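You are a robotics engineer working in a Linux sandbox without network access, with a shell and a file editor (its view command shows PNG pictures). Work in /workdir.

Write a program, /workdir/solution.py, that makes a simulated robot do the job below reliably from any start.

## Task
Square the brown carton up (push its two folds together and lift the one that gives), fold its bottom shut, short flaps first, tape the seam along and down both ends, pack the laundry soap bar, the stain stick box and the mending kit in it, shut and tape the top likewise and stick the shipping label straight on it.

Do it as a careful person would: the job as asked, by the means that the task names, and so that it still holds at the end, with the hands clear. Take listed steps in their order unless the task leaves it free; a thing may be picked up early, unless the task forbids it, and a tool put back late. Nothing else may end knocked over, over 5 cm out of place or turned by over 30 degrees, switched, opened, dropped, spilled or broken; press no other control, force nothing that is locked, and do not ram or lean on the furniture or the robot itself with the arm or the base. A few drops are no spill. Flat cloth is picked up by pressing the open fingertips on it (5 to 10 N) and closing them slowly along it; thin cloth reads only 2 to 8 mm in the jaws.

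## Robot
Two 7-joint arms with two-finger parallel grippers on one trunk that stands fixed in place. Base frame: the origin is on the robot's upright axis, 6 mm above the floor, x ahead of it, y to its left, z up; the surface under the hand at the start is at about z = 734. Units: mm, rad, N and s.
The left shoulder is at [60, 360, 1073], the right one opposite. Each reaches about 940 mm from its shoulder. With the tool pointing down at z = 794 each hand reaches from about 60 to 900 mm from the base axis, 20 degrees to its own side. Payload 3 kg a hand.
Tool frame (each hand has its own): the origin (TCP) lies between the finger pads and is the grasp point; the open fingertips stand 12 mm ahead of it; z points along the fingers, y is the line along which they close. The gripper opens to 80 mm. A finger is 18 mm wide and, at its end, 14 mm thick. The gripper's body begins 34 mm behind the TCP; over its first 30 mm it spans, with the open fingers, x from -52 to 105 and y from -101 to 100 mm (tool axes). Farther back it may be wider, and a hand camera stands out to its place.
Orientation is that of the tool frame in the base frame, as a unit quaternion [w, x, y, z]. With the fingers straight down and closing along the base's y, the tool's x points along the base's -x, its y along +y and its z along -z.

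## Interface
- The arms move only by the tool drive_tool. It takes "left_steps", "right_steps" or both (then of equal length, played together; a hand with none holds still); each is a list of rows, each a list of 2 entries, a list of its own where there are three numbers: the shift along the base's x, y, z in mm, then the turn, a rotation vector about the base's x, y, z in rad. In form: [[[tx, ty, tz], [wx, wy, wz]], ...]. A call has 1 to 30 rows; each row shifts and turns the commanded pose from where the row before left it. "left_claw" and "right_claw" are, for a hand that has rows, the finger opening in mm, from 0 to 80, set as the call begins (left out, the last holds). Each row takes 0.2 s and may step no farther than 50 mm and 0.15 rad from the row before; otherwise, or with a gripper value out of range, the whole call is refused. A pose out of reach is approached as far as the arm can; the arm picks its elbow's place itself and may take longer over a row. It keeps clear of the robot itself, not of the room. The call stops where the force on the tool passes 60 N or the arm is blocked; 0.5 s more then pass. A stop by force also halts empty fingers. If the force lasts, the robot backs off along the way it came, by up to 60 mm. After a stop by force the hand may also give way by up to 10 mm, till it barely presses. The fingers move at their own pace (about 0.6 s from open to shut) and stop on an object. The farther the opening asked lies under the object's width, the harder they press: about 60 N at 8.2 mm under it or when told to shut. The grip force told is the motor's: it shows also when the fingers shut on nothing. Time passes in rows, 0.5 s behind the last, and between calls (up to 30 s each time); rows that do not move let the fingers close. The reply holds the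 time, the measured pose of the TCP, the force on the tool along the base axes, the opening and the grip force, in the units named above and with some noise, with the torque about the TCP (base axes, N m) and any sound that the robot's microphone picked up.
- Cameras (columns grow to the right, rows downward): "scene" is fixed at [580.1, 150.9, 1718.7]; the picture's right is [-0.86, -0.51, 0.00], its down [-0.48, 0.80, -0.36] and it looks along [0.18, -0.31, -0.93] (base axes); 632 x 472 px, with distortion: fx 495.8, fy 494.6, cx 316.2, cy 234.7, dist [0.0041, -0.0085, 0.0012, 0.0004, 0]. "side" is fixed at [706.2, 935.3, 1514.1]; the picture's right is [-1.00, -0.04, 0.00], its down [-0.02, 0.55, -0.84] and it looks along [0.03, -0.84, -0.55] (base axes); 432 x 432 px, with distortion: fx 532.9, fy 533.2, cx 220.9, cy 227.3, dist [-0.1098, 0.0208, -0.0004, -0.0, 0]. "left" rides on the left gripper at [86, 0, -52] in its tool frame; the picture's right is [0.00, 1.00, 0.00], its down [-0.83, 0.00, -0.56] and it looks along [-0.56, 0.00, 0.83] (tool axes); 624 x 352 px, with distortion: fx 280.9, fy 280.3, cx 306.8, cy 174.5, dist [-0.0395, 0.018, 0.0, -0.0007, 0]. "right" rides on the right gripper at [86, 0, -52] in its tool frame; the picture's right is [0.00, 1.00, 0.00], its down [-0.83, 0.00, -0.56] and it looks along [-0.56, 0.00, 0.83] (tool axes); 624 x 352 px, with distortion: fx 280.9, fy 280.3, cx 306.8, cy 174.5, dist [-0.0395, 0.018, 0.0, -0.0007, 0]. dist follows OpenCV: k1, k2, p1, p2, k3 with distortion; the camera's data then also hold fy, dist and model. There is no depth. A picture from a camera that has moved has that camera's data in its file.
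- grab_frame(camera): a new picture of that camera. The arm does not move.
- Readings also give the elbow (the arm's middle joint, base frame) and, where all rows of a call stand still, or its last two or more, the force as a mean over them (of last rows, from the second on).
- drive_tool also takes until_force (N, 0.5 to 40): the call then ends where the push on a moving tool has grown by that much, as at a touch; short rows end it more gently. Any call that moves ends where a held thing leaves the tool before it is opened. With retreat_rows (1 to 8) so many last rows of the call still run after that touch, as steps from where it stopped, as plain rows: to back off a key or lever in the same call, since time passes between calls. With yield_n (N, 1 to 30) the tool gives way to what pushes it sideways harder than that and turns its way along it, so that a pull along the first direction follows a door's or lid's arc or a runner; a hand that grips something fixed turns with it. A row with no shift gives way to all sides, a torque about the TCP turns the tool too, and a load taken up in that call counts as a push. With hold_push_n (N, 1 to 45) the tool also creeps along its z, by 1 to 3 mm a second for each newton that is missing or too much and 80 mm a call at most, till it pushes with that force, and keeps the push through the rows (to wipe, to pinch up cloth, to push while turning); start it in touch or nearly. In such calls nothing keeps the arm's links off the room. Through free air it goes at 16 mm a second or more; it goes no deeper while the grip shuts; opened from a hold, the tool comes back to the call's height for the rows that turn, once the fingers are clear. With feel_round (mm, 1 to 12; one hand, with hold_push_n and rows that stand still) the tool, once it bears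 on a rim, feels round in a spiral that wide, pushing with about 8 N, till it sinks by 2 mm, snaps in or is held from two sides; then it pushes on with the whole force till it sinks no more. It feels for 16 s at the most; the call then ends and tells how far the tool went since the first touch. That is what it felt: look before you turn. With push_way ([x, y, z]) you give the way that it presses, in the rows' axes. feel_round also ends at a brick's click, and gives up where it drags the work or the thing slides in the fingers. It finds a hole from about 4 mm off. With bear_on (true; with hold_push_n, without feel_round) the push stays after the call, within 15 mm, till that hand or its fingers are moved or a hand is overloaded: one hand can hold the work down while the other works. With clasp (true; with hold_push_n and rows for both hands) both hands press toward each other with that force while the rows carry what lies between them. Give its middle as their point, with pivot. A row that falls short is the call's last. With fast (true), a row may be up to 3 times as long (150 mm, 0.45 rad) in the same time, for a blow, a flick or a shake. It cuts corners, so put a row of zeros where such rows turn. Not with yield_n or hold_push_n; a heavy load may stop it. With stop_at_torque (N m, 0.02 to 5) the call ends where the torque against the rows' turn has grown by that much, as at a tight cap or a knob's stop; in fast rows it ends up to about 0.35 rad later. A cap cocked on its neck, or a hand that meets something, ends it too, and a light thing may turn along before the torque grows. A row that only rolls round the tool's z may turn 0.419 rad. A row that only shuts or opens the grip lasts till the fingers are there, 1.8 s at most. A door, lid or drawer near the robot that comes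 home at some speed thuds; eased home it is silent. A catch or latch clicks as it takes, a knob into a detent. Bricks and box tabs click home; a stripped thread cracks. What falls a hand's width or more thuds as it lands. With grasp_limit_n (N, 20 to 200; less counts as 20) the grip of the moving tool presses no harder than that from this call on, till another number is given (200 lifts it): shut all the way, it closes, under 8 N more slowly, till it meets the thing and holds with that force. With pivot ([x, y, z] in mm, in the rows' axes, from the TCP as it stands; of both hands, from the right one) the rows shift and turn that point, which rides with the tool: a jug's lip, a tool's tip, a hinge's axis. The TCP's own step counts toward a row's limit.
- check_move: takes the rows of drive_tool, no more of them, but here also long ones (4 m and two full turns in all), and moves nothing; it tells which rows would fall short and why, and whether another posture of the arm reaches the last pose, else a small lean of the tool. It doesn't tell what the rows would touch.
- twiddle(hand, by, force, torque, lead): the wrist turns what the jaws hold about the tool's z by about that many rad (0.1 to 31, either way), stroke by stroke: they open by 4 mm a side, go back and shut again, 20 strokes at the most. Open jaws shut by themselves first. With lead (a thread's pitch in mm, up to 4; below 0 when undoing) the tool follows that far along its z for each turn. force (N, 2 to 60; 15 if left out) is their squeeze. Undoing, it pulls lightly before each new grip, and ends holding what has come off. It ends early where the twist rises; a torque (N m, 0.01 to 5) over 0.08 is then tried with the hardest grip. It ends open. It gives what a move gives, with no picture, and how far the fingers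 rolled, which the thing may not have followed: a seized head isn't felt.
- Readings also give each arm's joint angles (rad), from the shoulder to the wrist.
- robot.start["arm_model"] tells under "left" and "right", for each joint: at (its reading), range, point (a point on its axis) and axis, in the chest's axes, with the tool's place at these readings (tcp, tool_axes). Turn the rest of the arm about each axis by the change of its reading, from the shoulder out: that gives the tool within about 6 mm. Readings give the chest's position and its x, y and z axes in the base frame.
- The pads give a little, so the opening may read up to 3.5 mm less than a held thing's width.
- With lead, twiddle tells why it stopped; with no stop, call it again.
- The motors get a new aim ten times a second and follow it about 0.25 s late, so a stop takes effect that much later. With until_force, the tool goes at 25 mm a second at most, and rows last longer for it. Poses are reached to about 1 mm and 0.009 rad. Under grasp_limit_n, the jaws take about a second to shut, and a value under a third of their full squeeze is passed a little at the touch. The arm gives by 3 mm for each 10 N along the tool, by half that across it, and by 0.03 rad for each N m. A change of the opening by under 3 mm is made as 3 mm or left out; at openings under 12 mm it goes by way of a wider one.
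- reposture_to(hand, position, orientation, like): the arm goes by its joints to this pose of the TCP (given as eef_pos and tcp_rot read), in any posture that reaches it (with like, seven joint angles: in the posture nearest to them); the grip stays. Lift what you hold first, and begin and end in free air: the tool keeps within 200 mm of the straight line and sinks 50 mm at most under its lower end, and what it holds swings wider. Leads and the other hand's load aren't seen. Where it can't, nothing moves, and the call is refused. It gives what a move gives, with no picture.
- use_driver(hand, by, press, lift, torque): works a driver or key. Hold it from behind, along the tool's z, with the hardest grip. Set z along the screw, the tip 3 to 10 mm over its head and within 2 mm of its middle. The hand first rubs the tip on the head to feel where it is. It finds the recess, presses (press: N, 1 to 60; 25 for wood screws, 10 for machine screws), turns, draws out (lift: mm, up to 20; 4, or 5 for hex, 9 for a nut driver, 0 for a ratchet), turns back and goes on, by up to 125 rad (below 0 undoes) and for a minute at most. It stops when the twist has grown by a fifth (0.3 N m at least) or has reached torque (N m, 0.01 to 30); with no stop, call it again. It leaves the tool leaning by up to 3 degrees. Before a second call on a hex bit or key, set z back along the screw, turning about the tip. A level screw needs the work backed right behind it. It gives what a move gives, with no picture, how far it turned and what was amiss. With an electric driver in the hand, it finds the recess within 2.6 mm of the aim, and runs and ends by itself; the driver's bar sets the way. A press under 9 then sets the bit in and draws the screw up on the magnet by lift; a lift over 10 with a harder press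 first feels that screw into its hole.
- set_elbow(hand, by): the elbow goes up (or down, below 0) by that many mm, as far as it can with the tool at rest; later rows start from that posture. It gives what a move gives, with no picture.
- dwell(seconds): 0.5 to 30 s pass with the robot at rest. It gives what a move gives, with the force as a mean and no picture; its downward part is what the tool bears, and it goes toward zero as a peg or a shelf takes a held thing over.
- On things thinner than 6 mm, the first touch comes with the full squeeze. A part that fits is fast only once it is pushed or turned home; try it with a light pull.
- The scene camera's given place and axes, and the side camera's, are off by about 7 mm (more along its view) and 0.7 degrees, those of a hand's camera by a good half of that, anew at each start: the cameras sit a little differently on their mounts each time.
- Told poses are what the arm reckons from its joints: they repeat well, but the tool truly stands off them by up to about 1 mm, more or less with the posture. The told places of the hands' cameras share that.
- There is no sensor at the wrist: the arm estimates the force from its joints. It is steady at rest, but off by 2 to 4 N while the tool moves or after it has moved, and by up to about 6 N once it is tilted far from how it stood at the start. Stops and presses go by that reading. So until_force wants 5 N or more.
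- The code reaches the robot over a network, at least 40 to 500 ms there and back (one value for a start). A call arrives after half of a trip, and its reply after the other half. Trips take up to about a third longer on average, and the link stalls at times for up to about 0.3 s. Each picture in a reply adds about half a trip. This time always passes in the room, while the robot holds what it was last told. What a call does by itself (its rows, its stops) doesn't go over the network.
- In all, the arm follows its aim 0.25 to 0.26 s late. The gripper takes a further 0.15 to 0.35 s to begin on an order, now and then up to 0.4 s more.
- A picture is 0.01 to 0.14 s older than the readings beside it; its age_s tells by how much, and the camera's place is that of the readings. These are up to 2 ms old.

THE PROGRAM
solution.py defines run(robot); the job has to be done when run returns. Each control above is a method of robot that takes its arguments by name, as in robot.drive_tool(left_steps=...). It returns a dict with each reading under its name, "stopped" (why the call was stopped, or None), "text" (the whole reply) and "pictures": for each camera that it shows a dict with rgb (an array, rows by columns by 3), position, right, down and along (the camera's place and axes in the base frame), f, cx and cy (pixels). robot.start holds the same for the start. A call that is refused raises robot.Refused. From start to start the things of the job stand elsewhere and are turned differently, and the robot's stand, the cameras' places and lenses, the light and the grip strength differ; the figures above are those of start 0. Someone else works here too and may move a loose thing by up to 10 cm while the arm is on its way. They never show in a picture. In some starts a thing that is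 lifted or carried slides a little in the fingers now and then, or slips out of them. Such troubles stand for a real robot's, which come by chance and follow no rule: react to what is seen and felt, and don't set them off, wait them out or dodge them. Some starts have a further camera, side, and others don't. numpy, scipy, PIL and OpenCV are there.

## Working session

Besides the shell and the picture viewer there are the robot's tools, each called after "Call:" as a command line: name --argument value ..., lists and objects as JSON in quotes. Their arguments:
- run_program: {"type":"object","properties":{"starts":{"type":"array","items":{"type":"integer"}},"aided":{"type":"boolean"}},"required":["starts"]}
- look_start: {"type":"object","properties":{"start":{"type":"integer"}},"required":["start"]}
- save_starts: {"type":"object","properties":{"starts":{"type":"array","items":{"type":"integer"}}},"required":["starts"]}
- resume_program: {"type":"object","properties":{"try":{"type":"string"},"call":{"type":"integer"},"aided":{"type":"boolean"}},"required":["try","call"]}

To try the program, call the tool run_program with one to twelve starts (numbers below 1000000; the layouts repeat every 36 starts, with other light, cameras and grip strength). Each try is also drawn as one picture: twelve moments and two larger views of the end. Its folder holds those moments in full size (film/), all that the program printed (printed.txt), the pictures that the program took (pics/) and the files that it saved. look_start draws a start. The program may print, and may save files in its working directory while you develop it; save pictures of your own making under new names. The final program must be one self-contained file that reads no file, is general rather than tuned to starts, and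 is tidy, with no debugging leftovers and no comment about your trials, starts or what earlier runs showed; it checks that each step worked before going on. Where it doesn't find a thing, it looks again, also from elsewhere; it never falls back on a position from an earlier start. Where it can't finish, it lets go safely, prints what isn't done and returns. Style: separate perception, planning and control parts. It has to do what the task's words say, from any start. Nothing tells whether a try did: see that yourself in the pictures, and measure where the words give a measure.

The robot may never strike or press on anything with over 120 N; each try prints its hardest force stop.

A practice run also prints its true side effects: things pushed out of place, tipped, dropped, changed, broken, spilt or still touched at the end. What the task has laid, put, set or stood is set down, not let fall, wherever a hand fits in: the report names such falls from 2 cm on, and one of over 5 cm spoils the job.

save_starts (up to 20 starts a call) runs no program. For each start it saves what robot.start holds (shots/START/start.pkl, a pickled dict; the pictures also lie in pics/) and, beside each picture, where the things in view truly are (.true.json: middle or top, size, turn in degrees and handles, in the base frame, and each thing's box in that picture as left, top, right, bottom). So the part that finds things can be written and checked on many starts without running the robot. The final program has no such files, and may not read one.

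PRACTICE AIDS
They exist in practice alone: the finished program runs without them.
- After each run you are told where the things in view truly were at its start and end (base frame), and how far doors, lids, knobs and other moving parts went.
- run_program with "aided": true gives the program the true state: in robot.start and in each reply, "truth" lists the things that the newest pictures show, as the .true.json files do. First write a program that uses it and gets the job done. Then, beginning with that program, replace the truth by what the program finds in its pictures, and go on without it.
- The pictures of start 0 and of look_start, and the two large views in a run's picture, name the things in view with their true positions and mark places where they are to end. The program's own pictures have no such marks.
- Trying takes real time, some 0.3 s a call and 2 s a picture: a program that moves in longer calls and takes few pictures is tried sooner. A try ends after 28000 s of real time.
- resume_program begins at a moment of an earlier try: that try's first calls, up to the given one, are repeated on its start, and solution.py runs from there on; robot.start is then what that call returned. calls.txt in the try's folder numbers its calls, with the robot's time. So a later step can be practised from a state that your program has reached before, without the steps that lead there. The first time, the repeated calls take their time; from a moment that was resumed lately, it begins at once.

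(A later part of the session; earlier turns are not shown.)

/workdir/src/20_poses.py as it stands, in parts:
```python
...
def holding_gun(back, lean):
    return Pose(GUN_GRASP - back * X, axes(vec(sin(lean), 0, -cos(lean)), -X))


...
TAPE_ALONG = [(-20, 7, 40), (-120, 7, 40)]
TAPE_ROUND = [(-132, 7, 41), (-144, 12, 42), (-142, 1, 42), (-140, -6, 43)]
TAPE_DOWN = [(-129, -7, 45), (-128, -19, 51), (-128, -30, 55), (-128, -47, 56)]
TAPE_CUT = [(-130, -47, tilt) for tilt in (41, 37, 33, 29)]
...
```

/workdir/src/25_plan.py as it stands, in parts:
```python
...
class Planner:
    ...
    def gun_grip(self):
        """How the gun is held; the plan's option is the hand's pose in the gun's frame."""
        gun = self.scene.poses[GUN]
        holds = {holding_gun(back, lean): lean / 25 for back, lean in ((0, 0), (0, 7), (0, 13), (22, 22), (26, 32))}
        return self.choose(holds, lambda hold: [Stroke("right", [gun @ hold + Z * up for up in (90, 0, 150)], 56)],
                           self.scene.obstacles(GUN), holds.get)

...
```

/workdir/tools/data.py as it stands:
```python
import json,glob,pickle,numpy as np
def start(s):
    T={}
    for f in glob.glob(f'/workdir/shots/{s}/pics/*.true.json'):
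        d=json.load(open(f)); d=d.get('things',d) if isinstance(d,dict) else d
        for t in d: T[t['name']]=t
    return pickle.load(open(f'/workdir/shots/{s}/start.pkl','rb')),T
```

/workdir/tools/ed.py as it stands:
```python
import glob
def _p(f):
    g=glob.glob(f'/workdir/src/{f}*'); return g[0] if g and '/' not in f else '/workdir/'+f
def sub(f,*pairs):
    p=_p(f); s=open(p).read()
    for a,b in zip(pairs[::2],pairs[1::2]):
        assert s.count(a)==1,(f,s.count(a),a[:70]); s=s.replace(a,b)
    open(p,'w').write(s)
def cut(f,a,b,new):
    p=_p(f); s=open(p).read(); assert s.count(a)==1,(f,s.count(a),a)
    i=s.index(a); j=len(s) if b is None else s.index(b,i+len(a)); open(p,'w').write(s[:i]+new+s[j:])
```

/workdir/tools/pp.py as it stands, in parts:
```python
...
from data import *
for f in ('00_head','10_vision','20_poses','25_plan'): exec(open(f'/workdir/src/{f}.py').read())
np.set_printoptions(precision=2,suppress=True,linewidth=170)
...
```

View /tmp/m.png

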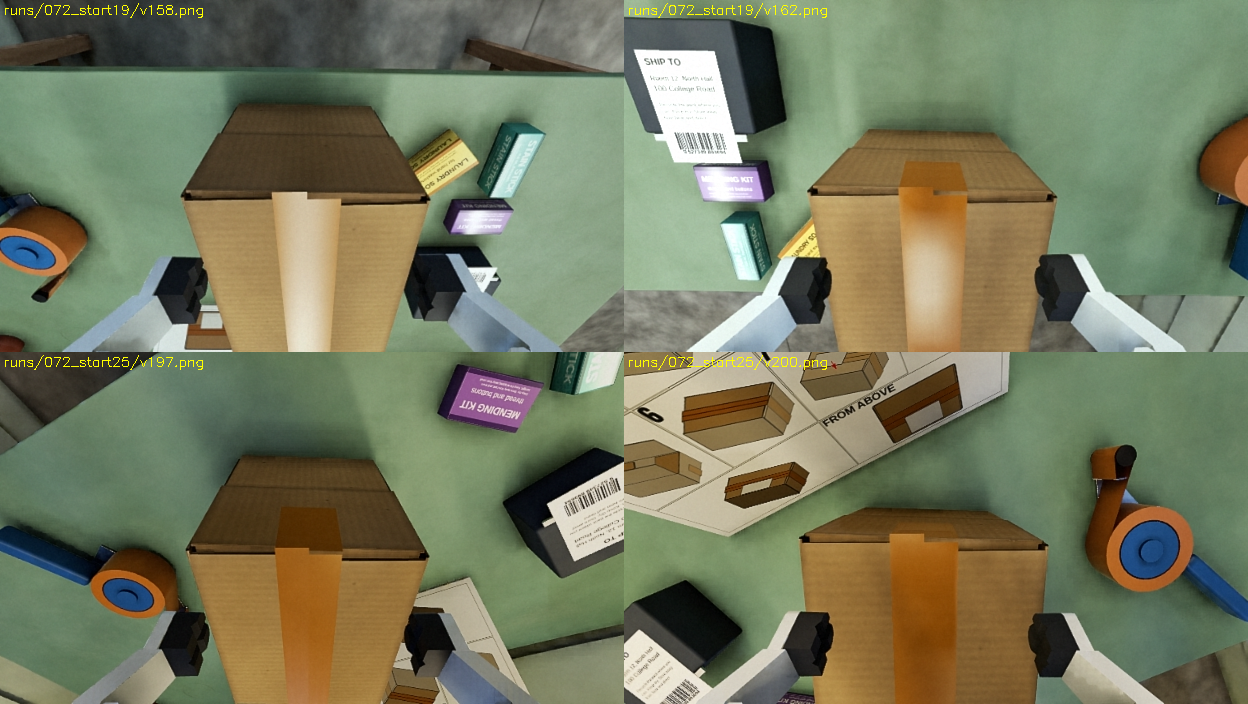

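```bash
cd /workdir && cat > /tmp/e.py <<'E'
from ed import *
sub('25_plan','''holds = {holding_gun(back, lean): lean / 25 for back, lean in ((0, 0), (0, 7), (0, 13), (22, 22), (26, 32))}''','''holds = {holding_gun(back, lean): abs(lean - 15) / 10 for back, lean in ((0, 0), (0, 8), (0, 15), (22, 22), (26, 32))}''')
sub('20_poses','''TAPE_DOWN = [(-129, -7, 45), (-128, -19, 51), (-128, -30, 55), (-128, -47, 56)]''','''TAPE_DOWN = [(-128, -7, 68), (-128, -47, 68)]''',
'(-142, 1, 42), (-140, -6, 43)]','(-143, 1, 55), (-141, -6, 68)]')
E
./py /tmp/e.py; ./py tools/pp.py 2>&1 > /tmp/pp.txt; sed -E 's/ sq .* up / /; s/ f P.* T / T2 /; s/ t L.*//' /tmp/pp.txt | paste - -
```

```text
 0 T 716,-118,-15 t g 15 T2	 1 T 692,-100,-15 t g 15 T2
 2 T [.12 18] 570,-283,10 t g 8 T2 [.21 -12]	 3 T [.06 17] 702,-138,-10 t g [.19 38] 32 T2 [.10 97]
 4 T [.10 24] 580,-264,10 t g 15 T2	 5 T [.11 14] 672,-181,-20 t g 15 T2
 6 T 685,-55,-10 t g 15 T2	 7 [.73 4] T [.10 16] 580,-263,10 t g 15 T2
 8 T [.15 17] 679,-173,-20 t g 15 T2	 9 T [.13 18] 671,-173,-20 t g 15 T2
10 T [.14 14] 647,-101,-15 t g 15 T2	11 [.73 5] T 709,-122,-15 t g 15 T2
12 T [.05 46] 593,-218,10 t g 15 T2	13 T [.07 19] 652,-119,0 t g 15 T2
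14 T [.11 33] 576,-277,10 t g 15 T2 [.20 25]	15 T [.14 19] 700,-187,-10 t g 15 T2
16 T [.18 21] 705,-160,-10 t g 15 T2	17 T [.04 32] 599,-197,10 t g 15 T2
18 T [.04 19] 647,-213,0 t g 15 T2	19 T [.23 14] 677,-71,-10 t g 15 T2
20 T [.18 25] 546,-286,15 t g 15 T2	21 T [.15 43] 542,-227,20 t g 15 T2 [.23 21]
22 T [.13 50] 546,-207,20 t g 15 T2	23 T [.21 20] 712,-68,-15 t g 15 T2 [.11 55]
24 T [.10 30] 570,-278,10 t g 15 T2 [.24 22]	25 T 694,-76,-10 t g 15 T2
26 T 691,-53,-10 t g 15 T2	27 T [.15 18] 680,-170,-20 t g 15 T2
28 T [.12 14] 633,-77,-10 t g 15 T2	29 T [.14 13] 665,-159,-20 t g 15 T2
30 T 710,-118,-15 t g 15 T2	31 T [.20 25] 531,-260,20 t g 15 T2 [.19 18]
32 T 698,-106,-15 t g 15 T2	33 T [.16 17] 672,-129,-15 t g 15 T2
34 T [.19 18] 690,-163,-20 t g 15 T2	35 T [.08 20] 685,-201,-10 t g 15 T2
```

```bash
cd /workdir && N=400 W=250 G=1 ./lg 072_start18 "STEP 5" | sed -E 's/ (soap|stick|kit|label|feede|carto):[^ ]*//g; s/ ..=[0-9]+//g' | grep -v "travel \|_reposture" | cut -c1-120 | awk '/PIC|!!|heard|grip_gun|run_tape|flip|drag|find_/' | head -40;  N=14 ./lg 072_start17 '^\[118'
```

```text
[102] snap<grip_gun PIC right tape:704,-589,770/10
[103] 318s grip_gun |r 664,-615,771 F-0,2,0 g55.9
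[105] 322s run_tape |r 663,-616,860 F0,0,-4 g21.9/20.3
  !! Failure the tape does not take
[134] snap<look PIC left
[135] snap<look PIC right
[138] snap<look PIC right
[141] snap<look PIC right
[148] snap<grip_gun PIC right tape:712,-589,770/11
[151] snap<grip_gun PIC right tape:712,-589,770/11
[152] 419s grip_gun |r 673,-614,772 F-0,0,0 g55.9
[154] 423s run_tape |r 672,-614,861 F1,0,-2 g21.9/20.0
  !! Failure the tape does not take
[183] snap<look PIC left
[184] snap<look PIC right
[187] snap<look PIC right
[190] snap<look PIC right
[197] snap<grip_gun PIC right tape:722,-587,770/11
[200] snap<grip_gun PIC right tape:722,-587,770/11
[201] 519s grip_gun |r 681,-613,770 F0,2,1 g55.9
[203] 523s run_tape |r 682,-613,861 F0,2,-2 g21.9/20.0
[207] 536s roll |r 816,-287,1067 F1,1,-1 g0.0/15.5 heard: thud stopped in row 13 (right hand): the held thing left the t
  !! Slipped stopped in row 13 (right hand): the held thing left the tool; the commanded pose is now th
[212] snap<look PIC right
     find_fallen tape gun -> None 
[215] snap<look PIC right
     find_fallen tape gun -> None 
[218] snap<look PIC right tape:948,-456,768/153/t176
     find_fallen tape gun -> None 
[221] snap<look PIC right tape:948,-456,768/153/t176
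     find_fallen tape gun -> None 
[224] snap<look PIC right
     find_fallen tape gun -> None 
[227] snap<look PIC right tape:948,-456,768/153/t176
     find_fallen tape gun -> None 
[230] snap<look PIC right leafl:1066,-237,873/-88
     find_fallen tape gun -> None 
  !! Failure the tape gun was not found
[118] snap<look PIC left carto:473,-387,885/-90/t90 lb=90 rb=91 bw=90 lw=90 rw=90
[119] snap<look PIC right carto:473,-387,885/-90/t90 lb=90 rb=91 bw=90 lw=90 rw=90
     fit_standing -> (561.8,-387.7,89.7 -0.11 [-0.86  1.3 ]) 
     short_flap_angle -> 90 
     short_flap_angle -> 91 
=== STEP 4 fold the bottom's long flaps call 119 real 340s cpu 29s
     taping_place -> 684.4,-192.9,-10.0 5s
[120] 355s _cross |l 381,459,1079 F1,-0,-0 g79.5 |r 475,-386,1060 F2,-0,1 g50.2
[121] 356s travel |l 381,459,1079 F1,-0,-0 g79.5 |r 475,-386,1060 F2,-0,1 g50.2
[122] 358s swing_to |r 475,-386,1006 F1,0,0 g50.2
[123] 361s jaws |r 475,-386,1005 F0,0,0 g3.3/20.4
[124] 368s swing_to |r 627,-350,1015 F0,-5,5 g13.2/13.0 stopped in row 27 (right hand): the held thing left the tool; the commanded pose is now the measured one
  !! Slipped stopped in row 27 (right hand): the held thing left the tool; the commanded pose is now th
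FAILED step 4 call 124: Slipped stopped in row 27 (right hand): the held thing left the tool; the commanded pose is now the measured one
```

```bash
cd /workdir && wc -l src/*.py && ls runs | tail -15
```

```text
   119 src/00_head.py
   540 src/10_vision.py
   211 src/20_poses.py
   627 src/25_plan.py
   358 src/30_control.py
   561 src/40_job.py
  2416 total
069_start7
070_start3
071_start7
072_start1
072_start14
072_start15
072_start16
072_start17
072_start18
072_start19
072_start20
072_start21
072_start23
072_start25
072_start3
```

```bash
cd /workdir && cat src/40_job.py | sed -n 1,420p
```

```text
# ----------------------------------------------------------------------------
# The job
# ----------------------------------------------------------------------------

def needed(plan, what):
    if plan is None:
        raise Failure(f"no way was found to {what}")
    return plan


def both(frame, pose_of, stations):
    return {hand: [frame @ pose_of(hand, station) for station in stations] for hand in HANDS}


class Job:
    def __init__(self, robot):
        self.scene = Scene()
        self.planner = Planner(robot.start, self.scene)
        self.arms = Arms(robot, self.planner)
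        self.eyes = Eyes(robot, self.arms)
        self.gun_home = None
        self.packer = None
        self.inside = None

    @property
    def carton(self):
        return self.scene.poses[CARTON]

    def steps(self):
        return [("find the things", self.eyes.survey),
                ("square the carton up", self.square_up),
                ("stand it bottom up", self.stand_up),
                ("fold the bottom's short flaps", lambda: self.fold_short_flaps(OPEN_HEIGHT)),
                ("fold the bottom's long flaps", lambda: self.fold_long_flaps(OPEN_HEIGHT)),
                ("tape the bottom", lambda: self.tape(OPEN_HEIGHT)),
                ("turn the carton over", self.turn_over),
                ("pack the goods", self.pack),
                ("fold the top's short flaps", lambda: self.fold_short_flaps(SHUT_HEIGHT)),
                ("fold the top's long flaps", lambda: self.fold_long_flaps(SHUT_HEIGHT)),
                ("tape the top", lambda: self.tape(SHUT_HEIGHT)),
                ("stick the label on", self.stick_label),
                ("put the tape gun back", self.return_gun)]

    # Sliding things along the table

    def drag(self, name, plan):
        """Presses on a thing and draws it to the place that the plan has chosen."""
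        goal, (stroke,) = needed(plan, f"shift the {name}")
        arms, hand, start = self.arms, stroke.hand, stroke.poses[0]
        arms.travel(stroke, above=40)
        arms.go(hand, start + 3 * Z, step=8, rest=2)
        if arms.press(hand, {CARTON: 6, GUN: 12}.get(name, 4), 14):
            arms.go(hand, stroke.poses[-1] + (arms.aim[hand].p - start.p), step=10, twist=.06)
            self.scene.poses[name] = goal
        arms.shift([hand], 60 * Z, step=20)

    def lay_flat(self, name):
        """Lays a thing that has fallen on its usual face again."""
        for _ in range(7):
            upright = self.scene.poses[name].R[2, 2]
            if upright > .5:
                return
            if upright > -.5:
                stroke = needed(self.planner.toppling(name), f"lay the {name} flat").strokes[0]
                self.arms.travel(stroke, above=70)
                self.arms.go(stroke.hand, *stroke.poses, stroke.poses[-1] + 70 * Z, step=12)
            elif plan := self.planner.gun_flipping():
                self.flip_gun(plan)
            else:
                self.drag(GUN, self.planner.dragging_gun())
            self.eyes.seek(name)
        raise Failure(f"the {name} could not be laid flat")

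    def make_room(self):
        """Shifts the flat carton, and what else is in the way, till the hands fit beside its folds."""
        for _ in range(5):
            plan = self.planner.squaring([0 * X])
            if plan:
                return plan
            in_the_way, plan = self.planner.making_room()
            for name in in_the_way:
                if name == GUN:
                    self.move_gun(needed(self.planner.gun_aside(plan.strokes), "lay the tape gun aside").option)
                else:
                    self.drag(name, self.planner.dragging_aside(name, plan.strokes))
                    self.eyes.seek(name)
            if not in_the_way:
                self.drag(CARTON, self.planner.dragging_carton(plan.option[0]))
            self.look_over_flat_carton()
        raise Failure("no room could be made beside the carton's folds")

    def look_over_flat_carton(self):
        views = [view for hand, y in zip(HANDS, (130, -270))
                 for view in self.eyes.look(self.carton(0, y, 0), {hand: (0, -25 * SIDE[hand])}, 66, 360)]
        self.eyes.update(views, CARTON, GUN, *GOODS)

    # Squaring

    def square_up(self):
        for _ in range(5):
            plan = self.make_room()
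            self.arms.travel(*plan.strokes[1:3], above=110)
            if not self.eyes.update([self.eyes.snap(hand) for hand in HANDS], CARTON, GUN, *GOODS):
                self.open_out(*plan.option[1:])
                return self.set_creases(plan.option[1])
        raise Failure("the things round the carton do not stay put")

    def open_out(self, x, slide):
        """Pushes the folds together and lifts the right one till the walls stand upright."""
        def folds(angles, off=0.):
            return both(self.carton, lambda hand, angle: raising(x, angle, slide, off)[hand], angles)

        self.arms.move({hand: [way[0] + 12 * Z] for hand, way in folds([2], 16).items()}, step=12)
        self.arms.move(folds([2], 16), step=4)
        self.arms.move(folds([2]), step=3)
        angles = np.linspace(4, 80, 30)
        for _ in range(3):
            with contextlib.suppress(Stopped):
                self.arms.move(folds(angles))
                return self.scene.set_carton(self.carton @ Pose(-Y * slide), Planner.TUBE)
            angles = angles[[pose.p[2] > self.arms.pose("right").p[2] - 6 for pose in folds(angles)["right"]]]
        raise Failure("the carton does not open")

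    def set_creases(self, x):
        """Racks the opened tube past square, one way or the other, until it rests square."""
        arms, angle = self.arms, 80
        for hold, tolerance in ((60, 2), (90, 2.5), (120, 4), (120, 6)):
            arms.go("right", self.carton @ racking(x, angle), step=3, twist=.04)
            if angle < 90:
                self.rack_over(x, angle, hold)
            else:
                arms.go("right", *[self.carton @ racking(x, a) for a in np.linspace(angle, 90 - (angle - 90) * (hold - 90) / 30, 5)], step=8)
                arms.shift(["right"], 24 * Z, step=3)
            arms.shift(["right"], 50 * Z, step=25)
            pose, angle = needed(fit_tube(self.eyes.round_carton(80), self.carton), "see the opened carton")
            self.scene.set_carton(pose, Planner.TUBE)
            if abs(angle - 90) < tolerance:
                return
            left, right = Stroke("left", [pose @ backing(x, angle, 14)], 36), Stroke("right", [pose @ racking(x, angle, 3, 6)])
            arms.travel(*([left, right] if angle < 90 else [right]), above=50)
            if angle < 90:
                arms.go("left", *left.poses, pose @ backing(x, angle, 2), step=6)
            arms.go("right", *right.poses, step=10)
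        raise Failure("the carton does not stay square")

    def rack_over(self, x, angle, hold):
        arms, tube, angles = self.arms, self.carton, np.linspace(angle, 100, 9)
        arms.move({"left": [tube @ backing(x, a) for a in angles], "right": [tube @ racking(x, a) for a in angles]}, step=8)
        arms.go("left", *[arms.aim["left"] + tube.R @ away for away in (vec(0, 55, 110), vec(0, 165, 170))], step=25)
        arms.go("right", *[tube @ racking(x, a) for a in range(105, 136, 5)], step=10)
        arms.wait(hold)
        arms.go("right", *[tube @ racking(x, a, 6, 0) for a in range(130, 79, -5)], step=10)

    # Turning the carton

    def tumble(self, plan, size):
        """Clasps the carton between the hands, gives it a quarter turn and sets it down."""
        goal, way, contact, roll = plan.option
        grip = Pose(contact, turn(Y * rad(roll)))
        resting = tumbling(self.carton, goal, size, way, 0)

        def clasp(middles, off):
            return {hand: [middle @ grip @ clasping(hand, size[1] / 2 + off) for middle in middles] for hand in HANDS}

        def squeeze():
            return (self.arms.force("left") - self.arms.force("right")) @ self.carton.R[:, 1] / 2

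        self.arms.travel(*plan.strokes[1:3])
        self.arms.move(clasp(resting[:1], 6), step=6, rest=2)
        free = squeeze()
        for off in range(-5, -18, -2):
            self.arms.move(clasp(resting[:1], off), step=3, rest=2)
            if squeeze() - free > 6.5:
                break
        else:
            raise Failure("the hands do not get hold of the carton")
        self.arms.move(clasp(tumbling(self.carton, goal, size, way, 20), off), step=20, twist=.09)
        self.arms.move(clasp([resting[-1] + -1.5 * Z], off), step=3)
        self.arms.move(clasp([resting[-1] + -1.5 * Z], 22), step=5)
        self.scene.set_carton(goal, size[::-1])

    def stand_up(self):
        self.tumble(needed(self.planner.standing_up(), "stand the carton up"), Planner.TUBE)
        self.scene.set_carton(self.carton @ flat(0, 0, 0, np.pi / 2), Planner.STANDING + FLAP * Z)
        self.eyes.measure_standing(OPEN_HEIGHT, (0, 0), (0, 0))

    def turn_over(self):
        plan = needed(self.planner.flipping(0), "turn the carton over")
        self.tumble(plan, Planner.STANDING)
        self.tumble(needed(self.planner.flipping(1, plan.option[1]), "turn the carton over"), Planner.STANDING[::-1])
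        self.eyes.measure_standing(SHUT_HEIGHT, (0, 0), (0, 0))
        goal, self.packer = needed(self.planner.packing_place(), "reach into the carton").option
        self.swing_to(goal, SHUT_HEIGHT)
        self.eyes.measure_standing(SHUT_HEIGHT, (0, 0), (0, 0))

    def swing_to(self, goal, height):
        """Slides and turns the standing carton by one of its raised long flaps."""
        stroke = needed(self.planner.turning(goal, height), "turn the carton round").strokes[0]
        hand = stroke.hand
        self.arms.travel(stroke, above=55)
        self.arms.go(hand, stroke.poses[0], step=15)
        self.arms.jaws(hand, 0, limit=25)
        self.arms.go(hand, *stroke.poses, step=18, twist=.1)
        self.arms.jaws(hand, 40)
        self.arms.shift([hand], 60 * Z, step=25)
        self.scene.poses[CARTON] = goal

    # Flaps

    def fold_short_flaps(self, height):
        """Bends each short flap far in, for as long as it takes to rest level."""
        arms, hands = self.arms, HANDS
        facing = {hand: self.planner.short_flap_facing(hand, self.carton) for hand in HANDS}

        def flaps(angles):
            return {hand: [self.carton @ on_short_flap(hand, facing[hand], height, angle) for angle in angles] for hand in hands}

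        for bend, hold, least in ((155, 6, 88), (158, 10, 88), (162, 20, 87), (166, 40, 86)):
            arms.travel(*[Stroke(hand, way) for hand, way in flaps((-22, 90, 160)).items()], above=60)
            arms.move(flaps([-22]), step=20)
            arms.move(flaps(np.linspace(-10, bend, 22)))
            arms.wait(hold)
            arms.move(flaps(range(140, 49, -15)))
            arms.shift(hands, 90 * Z, step=25)
            views = self.eyes.measure_standing(height, (0, 0))[1]
            hands = [hand for hand in hands if short_flap_angle(views, self.carton, height, SIDE[hand]) < least]
            if not hands:
                return
        raise Failure("the short flaps do not stay folded")

    def fold_long_flaps(self, height):
        def flaps(angles, radius=55):
            return both(self.carton, lambda hand, angle: on_long_flap(hand, height, angle, radius), angles)

        self.swing_to(needed(self.planner.taping_place(height), "tape the carton").option, height)
        self.eyes.measure_standing(height, (0, 0))
        self.arms.travel(*[Stroke(hand, way, 60) for hand, way in flaps((-28, 95), 65).items()])
        self.arms.move(flaps(range(-10, 31, 8), 62), rest=2)
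        self.arms.move(flaps(np.linspace(38, 97, 9)), rest=2)
        self.arms.wait(15)
        self.arms.move(flaps(range(85, 9, -15)))
        self.arms.shift(HANDS, 60 * Z, step=25)
        if min(self.eyes.measure_standing(height, (50, 50))[0].long_flaps) < 30:
            raise Failure("the long flaps do not stay folded")

    # Tape

    def free_gun(self):
        """Draws the gun into the open if it cannot be gripped where it lies; gives the plan of the grip."""
        for _ in range(4):
            self.lay_flat(GUN)
            if plan := self.planner.gun_grip():
                return plan
            self.drag(GUN, self.planner.dragging_gun())
            self.eyes.seek(GUN)
        raise Failure("the tape gun cannot be reached")

    def grip_gun(self):
        """Grips the gun by its handle; gives the hand's pose in the gun's frame."""
        for _ in range(5):
            plan = self.free_gun()
            self.arms.travel(plan.strokes[0])
            if self.eyes.update([self.eyes.snap("right")], GUN):
                self.gun_home = None
                continue
            grip = self.scene.poses[GUN] @ plan.option
            self.arms.go("right", grip + 45 * Z, grip, step=12)
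            self.arms.jaws("right", 0)
            if 16 < self.arms.gap("right") < 28:
                self.gun_home = self.gun_home or self.scene.poses[GUN]
                return plan.option
            self.arms.jaws("right", 56)
            self.arms.shift(["right"], 90 * Z, step=20)
        raise Failure("the tape gun could not be gripped")

    def put_gun(self, place, hold):
        """Lays the gun down; tells whether it was in the fingers till then."""
        with contextlib.suppress(Slipped):
            if self.arms.holds("right"):
                self.arms.set_down(Stroke("right", [place @ hold], 56, carried(GUN_BALLS, hold.inverse())), GUN)
                self.scene.poses[GUN] = place
                return True
        self.scene.poses[GUN] = flat(*self.arms.pose("right").p[:2], self.scene.table, place.yaw)
        return False

    def move_gun(self, place):
        hold = self.grip_gun()
        with contextlib.suppress(Slipped):
            self.arms.shift(["right"], 90 * Z, step=20)
        if not self.put_gun(place, hold):
            self.eyes.seek(GUN)
            self.free_gun()

    def flip_gun(self, plan):
        """Lifts the gun by its handle's end, so lightly that it swings down, and lays it on its other side."""
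        arms, (raising_way, laying_way) = self.arms, gun_flip(self.scene.poses[GUN], *plan.option)
        arms.travel(plan.strokes[1], above=70)
        if not arms.go("right", raising_way[0], step=5, until_force=10):
            arms.jaws("right", 0, limit=20)
            with contextlib.suppress(Slipped):
                arms.go("right", *raising_way, step=18)
                arms.travel(Stroke("right", laying_way, 22, HANGING_GUN_BALLS), without=[GUN], twist=.09, open_jaws=False)
                arms.go("right", *laying_way, step=12, twist=.06)
            arms.jaws("right", 56)
            self.scene.poses[GUN] = plan.option[0]
        arms.shift(["right"], 70 * Z, step=20)

    def tape(self, height):
        for _ in range(4):
            self.hold_flaps_shut(height)
            try:
                hold = self.grip_gun()
                with contextlib.suppress(Failure):
                    self.run_tape(height, hold)
                laid = self.put_gun(self.scene.poses[GUN] if height == OPEN_HEIGHT else self.gun_home, hold)
            finally:
                self.arms.shift(["left"], 90 * Z, step=15)
                self.scene.set_carton(self.carton, (2 * HALF_LONG, 2 * HALF_WIDE, height + 60))
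            if not laid:
                self.eyes.seek(GUN)
                self.free_gun()
            if self.eyes.taped(height):
                return
        raise Failure("the tape does not cover the seam and both ends")

    def return_gun(self):
        for _ in range(4):
            if rows_between(self.scene.poses[GUN], self.gun_home, 20, .2) < 1:
                return
            self.move_gun(self.gun_home)
        raise Failure("the tape gun is not back in its place")

    def hold_flaps_shut(self, height):
        arms, top = self.arms, self.carton + Z * height
        arms.travel(Stroke("left", [top @ straddling(0), top @ steadying("left", 0)]), above=95)
        arms.go("left", top @ straddling(10), step=10)
        arms.go("left", top @ straddling(-12), step=4, rest=2)
        self.scene.set_carton(self.carton, (2 * HALF_LONG, 2 * HALF_WIDE, height))

    def run_tape(self, height, hold):
        """Rolls the gun up the far end, along the seam and down the near end, feeling for each face, and cuts."""
        arms, top, offset = self.arms, self.carton + Z * height, np.zeros(3)

        def roll(stations, step=4):
            arms.heard = ""
            arms.go("right", *[top @ (gun_at(*station) + offset) @ hold for station in stations], step=step, twist=.05, rest=2)
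            return arms.force("right") @ top.R

        def roll_till(sound, stations, what):
            for station in stations:
                roll([station])
                if sound in arms.heard:
                    return station
            raise Failure(what)

        arms.shift(["right"], 90 * Z, step=20)
        arms.travel(self.planner.tape_stroke(self.carton, height, hold), without=[GUN], twist=.11, open_jaws=False)
        roll(TAPE_APPROACH, 25)
        free = roll(TAPE_APPROACH[-1:])
        offset[0] = roll_till("rip", TAPE_PRESS, "the tape does not take")[0] - 4 - TAPE_UP[0][0]
        offset[:] = 0, 0, np.clip((roll(TAPE_UP) - free)[2] - 11, -12, 12) / 2.2
        arms.go("left", top @ straddling(15), top @ (straddling(40) + 80 * Y), top @ steadying("left", 25), step=20)
        arms.go("left", top @ steadying("left", -9), step=5, rest=2)
        arms.raise_elbow("right")
        roll(TAPE_ALONG, 9)
        free = roll(TAPE_ROUND)
        offset[0] = np.clip((roll(TAPE_DOWN[:1]) - free)[0] + 9, -6, 8) / 1.3
        roll(TAPE_DOWN)
        roll_till("snap", TAPE_CUT, "the tape was not cut")
        roll(TAPE_LEAVE[:1])
        roll(TAPE_LEAVE[1:], 25)

    # Packing

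    def pack(self):
        waiting = list(GOODS)
        for _ in range(25):
            for name in waiting:
                self.lay_flat(name)
            names = waiting[:-1] or waiting
            plans = {name: self.planner.good_grip(self.packer, name) for name in names}
            name = next((name for name in names if plans[name]), None)
            if name is None:
                self.drag(names[0], self.planner.dragging_free(self.packer, names[0]))
                self.eyes.seek(names[0])
            elif self.pack_good(name, plans[name], waiting):
                waiting.remove(name)
                del self.scene.poses[name]
                if waiting:
                    self.gather([name for name in GOODS if name not in waiting])
            if not waiting:
                return
        raise Failure("not packed: " + ", ".join(waiting))

    def pack_good(self, name, plan, loose):
        """One attempt to bring a good into the carton; tells whether it then lies there."""
        arms, hand, (end, lean, play) = self.arms, self.packer, plan.option
        arms.travel(plan.strokes[0]._replace(gap=80))
        known = self.scene.poses[name]
        if self.eyes.update([self.eyes.snap(hand)], *loose):
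            return False
        seen = self.scene.poses[name]
        pose, hold = flat(*seen.p, known.yaw + wrap(seen.yaw - known.yaw, np.pi) + end), holding_good(name, lean)
        load = carried(edge_balls(GOODS[name], 0), hold.inverse())
        way = [self.carton @ station for station in stowing(name, len(GOODS) - len(loose), hand)]
        stowed = False
        try:
            if not self.take_good(name, pose, pose @ hold, GOODS[name][1] + play):
                self.eyes.seek(name)
                return False
            arms.travel(Stroke(hand, way, GOODS[name][1], load), without=[name], twist=.11, open_jaws=False)
            if self.eyes.hangs_well(hand, name, arms.pose(hand) @ hold.inverse()):
                stowed = self.stow(name, way)
        except (Slipped, Stopped):
            pass
        finally:
            with contextlib.suppress(Slipped):
                if arms.holds(hand):
```

```bash
cd /workdir && sed -n 420,570p src/40_job.py
```

```text
                if arms.holds(hand):
                    arms.set_down(Stroke(hand, [pose @ hold], GOODS[name][1] + play, load), name)
        self.look_inside()
        if len(seen_in_carton(name, self.inside, self.carton)) or (stowed and name == SOAP):
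            return True
        self.eyes.seek(name)
        return False

    def take_good(self, name, pose, grip, wide):
        """Grips a good, the boxes as lightly as the jaws allow, and lifts it; tells whether it is held."""
        arms, hand, width = self.arms, self.packer, GOODS[name][1]
        for kept in (.75, .75, 0):
            arms.go(hand, grip + 65 * Z, step=20, jaws={hand: wide})
            if name != SOAP:
                arms.open_in_step(hand, wide)
            arms.go(hand, grip + 24 * Z, step=20, rest=2, jaws={hand: wide})
            if arms.go(hand, grip, step=4, until_force=7) or not self.eyes.lies_between_fingers(hand, name, pose):
                break
            if name == SOAP:
                arms.jaws(hand, width - 2.5)
            else:
                arms.grip_lightly(hand, width)
            least = max(kept * arms.squeeze(hand), .6)
            arms.go(hand, grip + 12 * Z, step=3, rest=5)
            if arms.squeeze(hand) >= least:
                arms.go(hand, grip + 45 * Z, step=10)
                return True
            arms.go(hand, grip + Z, step=4)
            arms.jaws(hand, wide)
        arms.go(hand, grip + 45 * Z, step=10)
        return False

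    def stow(self, name, way):
        """Lets a good go in the carton; tells whether it was held all the way."""
        arms, hand = self.arms, self.packer
        try:
            with contextlib.suppress(Slipped):
                arms.go(hand, *way[:-1], step=10, rest=1)
                arms.go(hand, way[-1], step=3, until_force=7)
            held = arms.holds(hand)
            arms.jaws(hand, GOODS[name][1] + 7)
            return held
        finally:
            arms.go(hand, *[pose for pose in way[-2:1:-1] if pose.p[2] > arms.aim[hand].p[2]], way[2] + 60 * Z, step=12)

    def gather(self, packed):
        """Draws the goods toward the carton's middle till the short flaps can swing past them.

        A closing finger draws a good along, while the hand's body at the end wall keeps the carton from following.
        """
        arms, hand = self.arms, self.packer
        for _ in range(4):
            edge = max((x for name in packed for x, _, _ in seen_in_carton(name, self.inside, self.carton)), key=abs, default=0)
            if abs(edge) <= 52:
                return
            way, gap = gathering(edge)
            way = [self.carton @ pose for pose in way]
            arms.travel(Stroke(hand, way, gap))
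            arms.go(hand, *way, step=12, rest=2)
            if arms.press(hand, 4, 14):
                arms.jaws(hand, 13)
            arms.go(hand, arms.aim[hand] + 15 * Z, *way[-2::-1], step=12)
            self.look_inside()

    def look_inside(self):
        self.inside = needed(self.eyes.look(self.carton.p, {self.packer: (0, 30, -30)}, 84, 340) or None, "look into the carton")[0]

    # Label

    def stick_label(self):
        swing, slip = self.take_label()
        root = label_root(swing)
        self.lay_label([self.planner.label_spot() @ pose @ root @ (root @ slip).inverse() for pose in laying(swing)])
        self.smooth_label(self.eyes.laid_label() or self.planner.label_spot())
        label = self.eyes.laid_label()
        if label is None or abs(wrap(label.yaw - self.carton.yaw, np.pi)) > rad(6):
            raise Failure("the label is not seen lying straight on the carton")

    def take_label(self):
        """Peels the label off and brings it over the carton; gives the hand's swing and the label's slip in it."""
        arms, spot = self.arms, self.planner.label_spot()
        for _ in range(4):
            self.eyes.seek(LABEL)
            swing, (stroke,) = needed(self.planner.labelling(), "take the label")
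            peel = [self.scene.poses[LABEL] @ pose for pose in peeling(swing)]
            arms.travel(stroke)
            arms.go("left", peel[1], step=8)
            arms.jaws("left", 0, limit=25)
            with contextlib.suppress(Slipped):
                arms.go("left", *peel[2:], step=5)
                arms.travel(Stroke("left", [spot @ pose for pose in laying(swing)], 0, LABEL_BALLS), twist=.1, open_jaws=False)
                for azimuths in ((110, 90, 70), (70, 50)):
                    slip = held_label(arms.pose("left") @ label_root(swing), self.eyes.look(spot.p + 50 * Z, {"right": azimuths}, 60, 280))
                    if slip:
                        return swing, slip
        raise Failure("the label could not be taken")

    def lay_label(self, way):
        """Lays the label, and holds the carton while the finger comes off the label's glue."""
        arms = self.arms
        arms.go("left", *way, step=4, rest=2)
        holding = self.planner.steadying_beside(arms.obstacles(["right"], [CARTON]))
        if holding:
            with contextlib.suppress(FellShort):
                arms.travel(*holding.strokes)
                arms.shift(["right"], -48 * Z, step=6, rest=2)
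        arms.jaws("left", 14)
        arms.shift(["left"], -25 * way[-1].R[:, 2], step=4)
        arms.shift(["left"], self.carton.R @ vec(-25, 0, 20), step=5)
        arms.shift(HANDS, 50 * Z, step=15)

    def smooth_label(self, label):
        arms, (stroke,) = self.arms, needed(self.planner.smoothing(label), "press the label down").strokes
        arms.travel(stroke, above=45)
        for pose in stroke.poses:
            arms.go(stroke.hand, pose + 25 * Z, step=20)
            arms.go(stroke.hand, pose + -5 * Z, step=6, rest=3)
            arms.go(stroke.hand, pose + 25 * Z, step=20)

    def withdraw(self):
        """Lowers and lets go whatever is still held, and takes the hands clear."""
        arms = self.arms
        busy = [hand for hand in HANDS if hand not in arms.idle()]
        with contextlib.suppress(Failure, arms.robot.Refused):
            if busy:
                arms.shift(busy, -400 * Z, step=5, until_force=8)
                for hand in busy:
                    arms.jaws(hand, min(arms.gap(hand) + 30, 80))
        with contextlib.suppress(Failure, arms.robot.Refused):
            arms.park()


def run(robot):
    job = Job(robot)
    steps = job.steps()
    for done, (_, step) in enumerate(steps):
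        try:
            step()
        except (Failure, robot.Refused) as trouble:
            print(f"Stopped: {trouble}. Not done: " + "; ".join(name for name, _ in steps[done:]) + ".")
            break
    job.withdraw()
```

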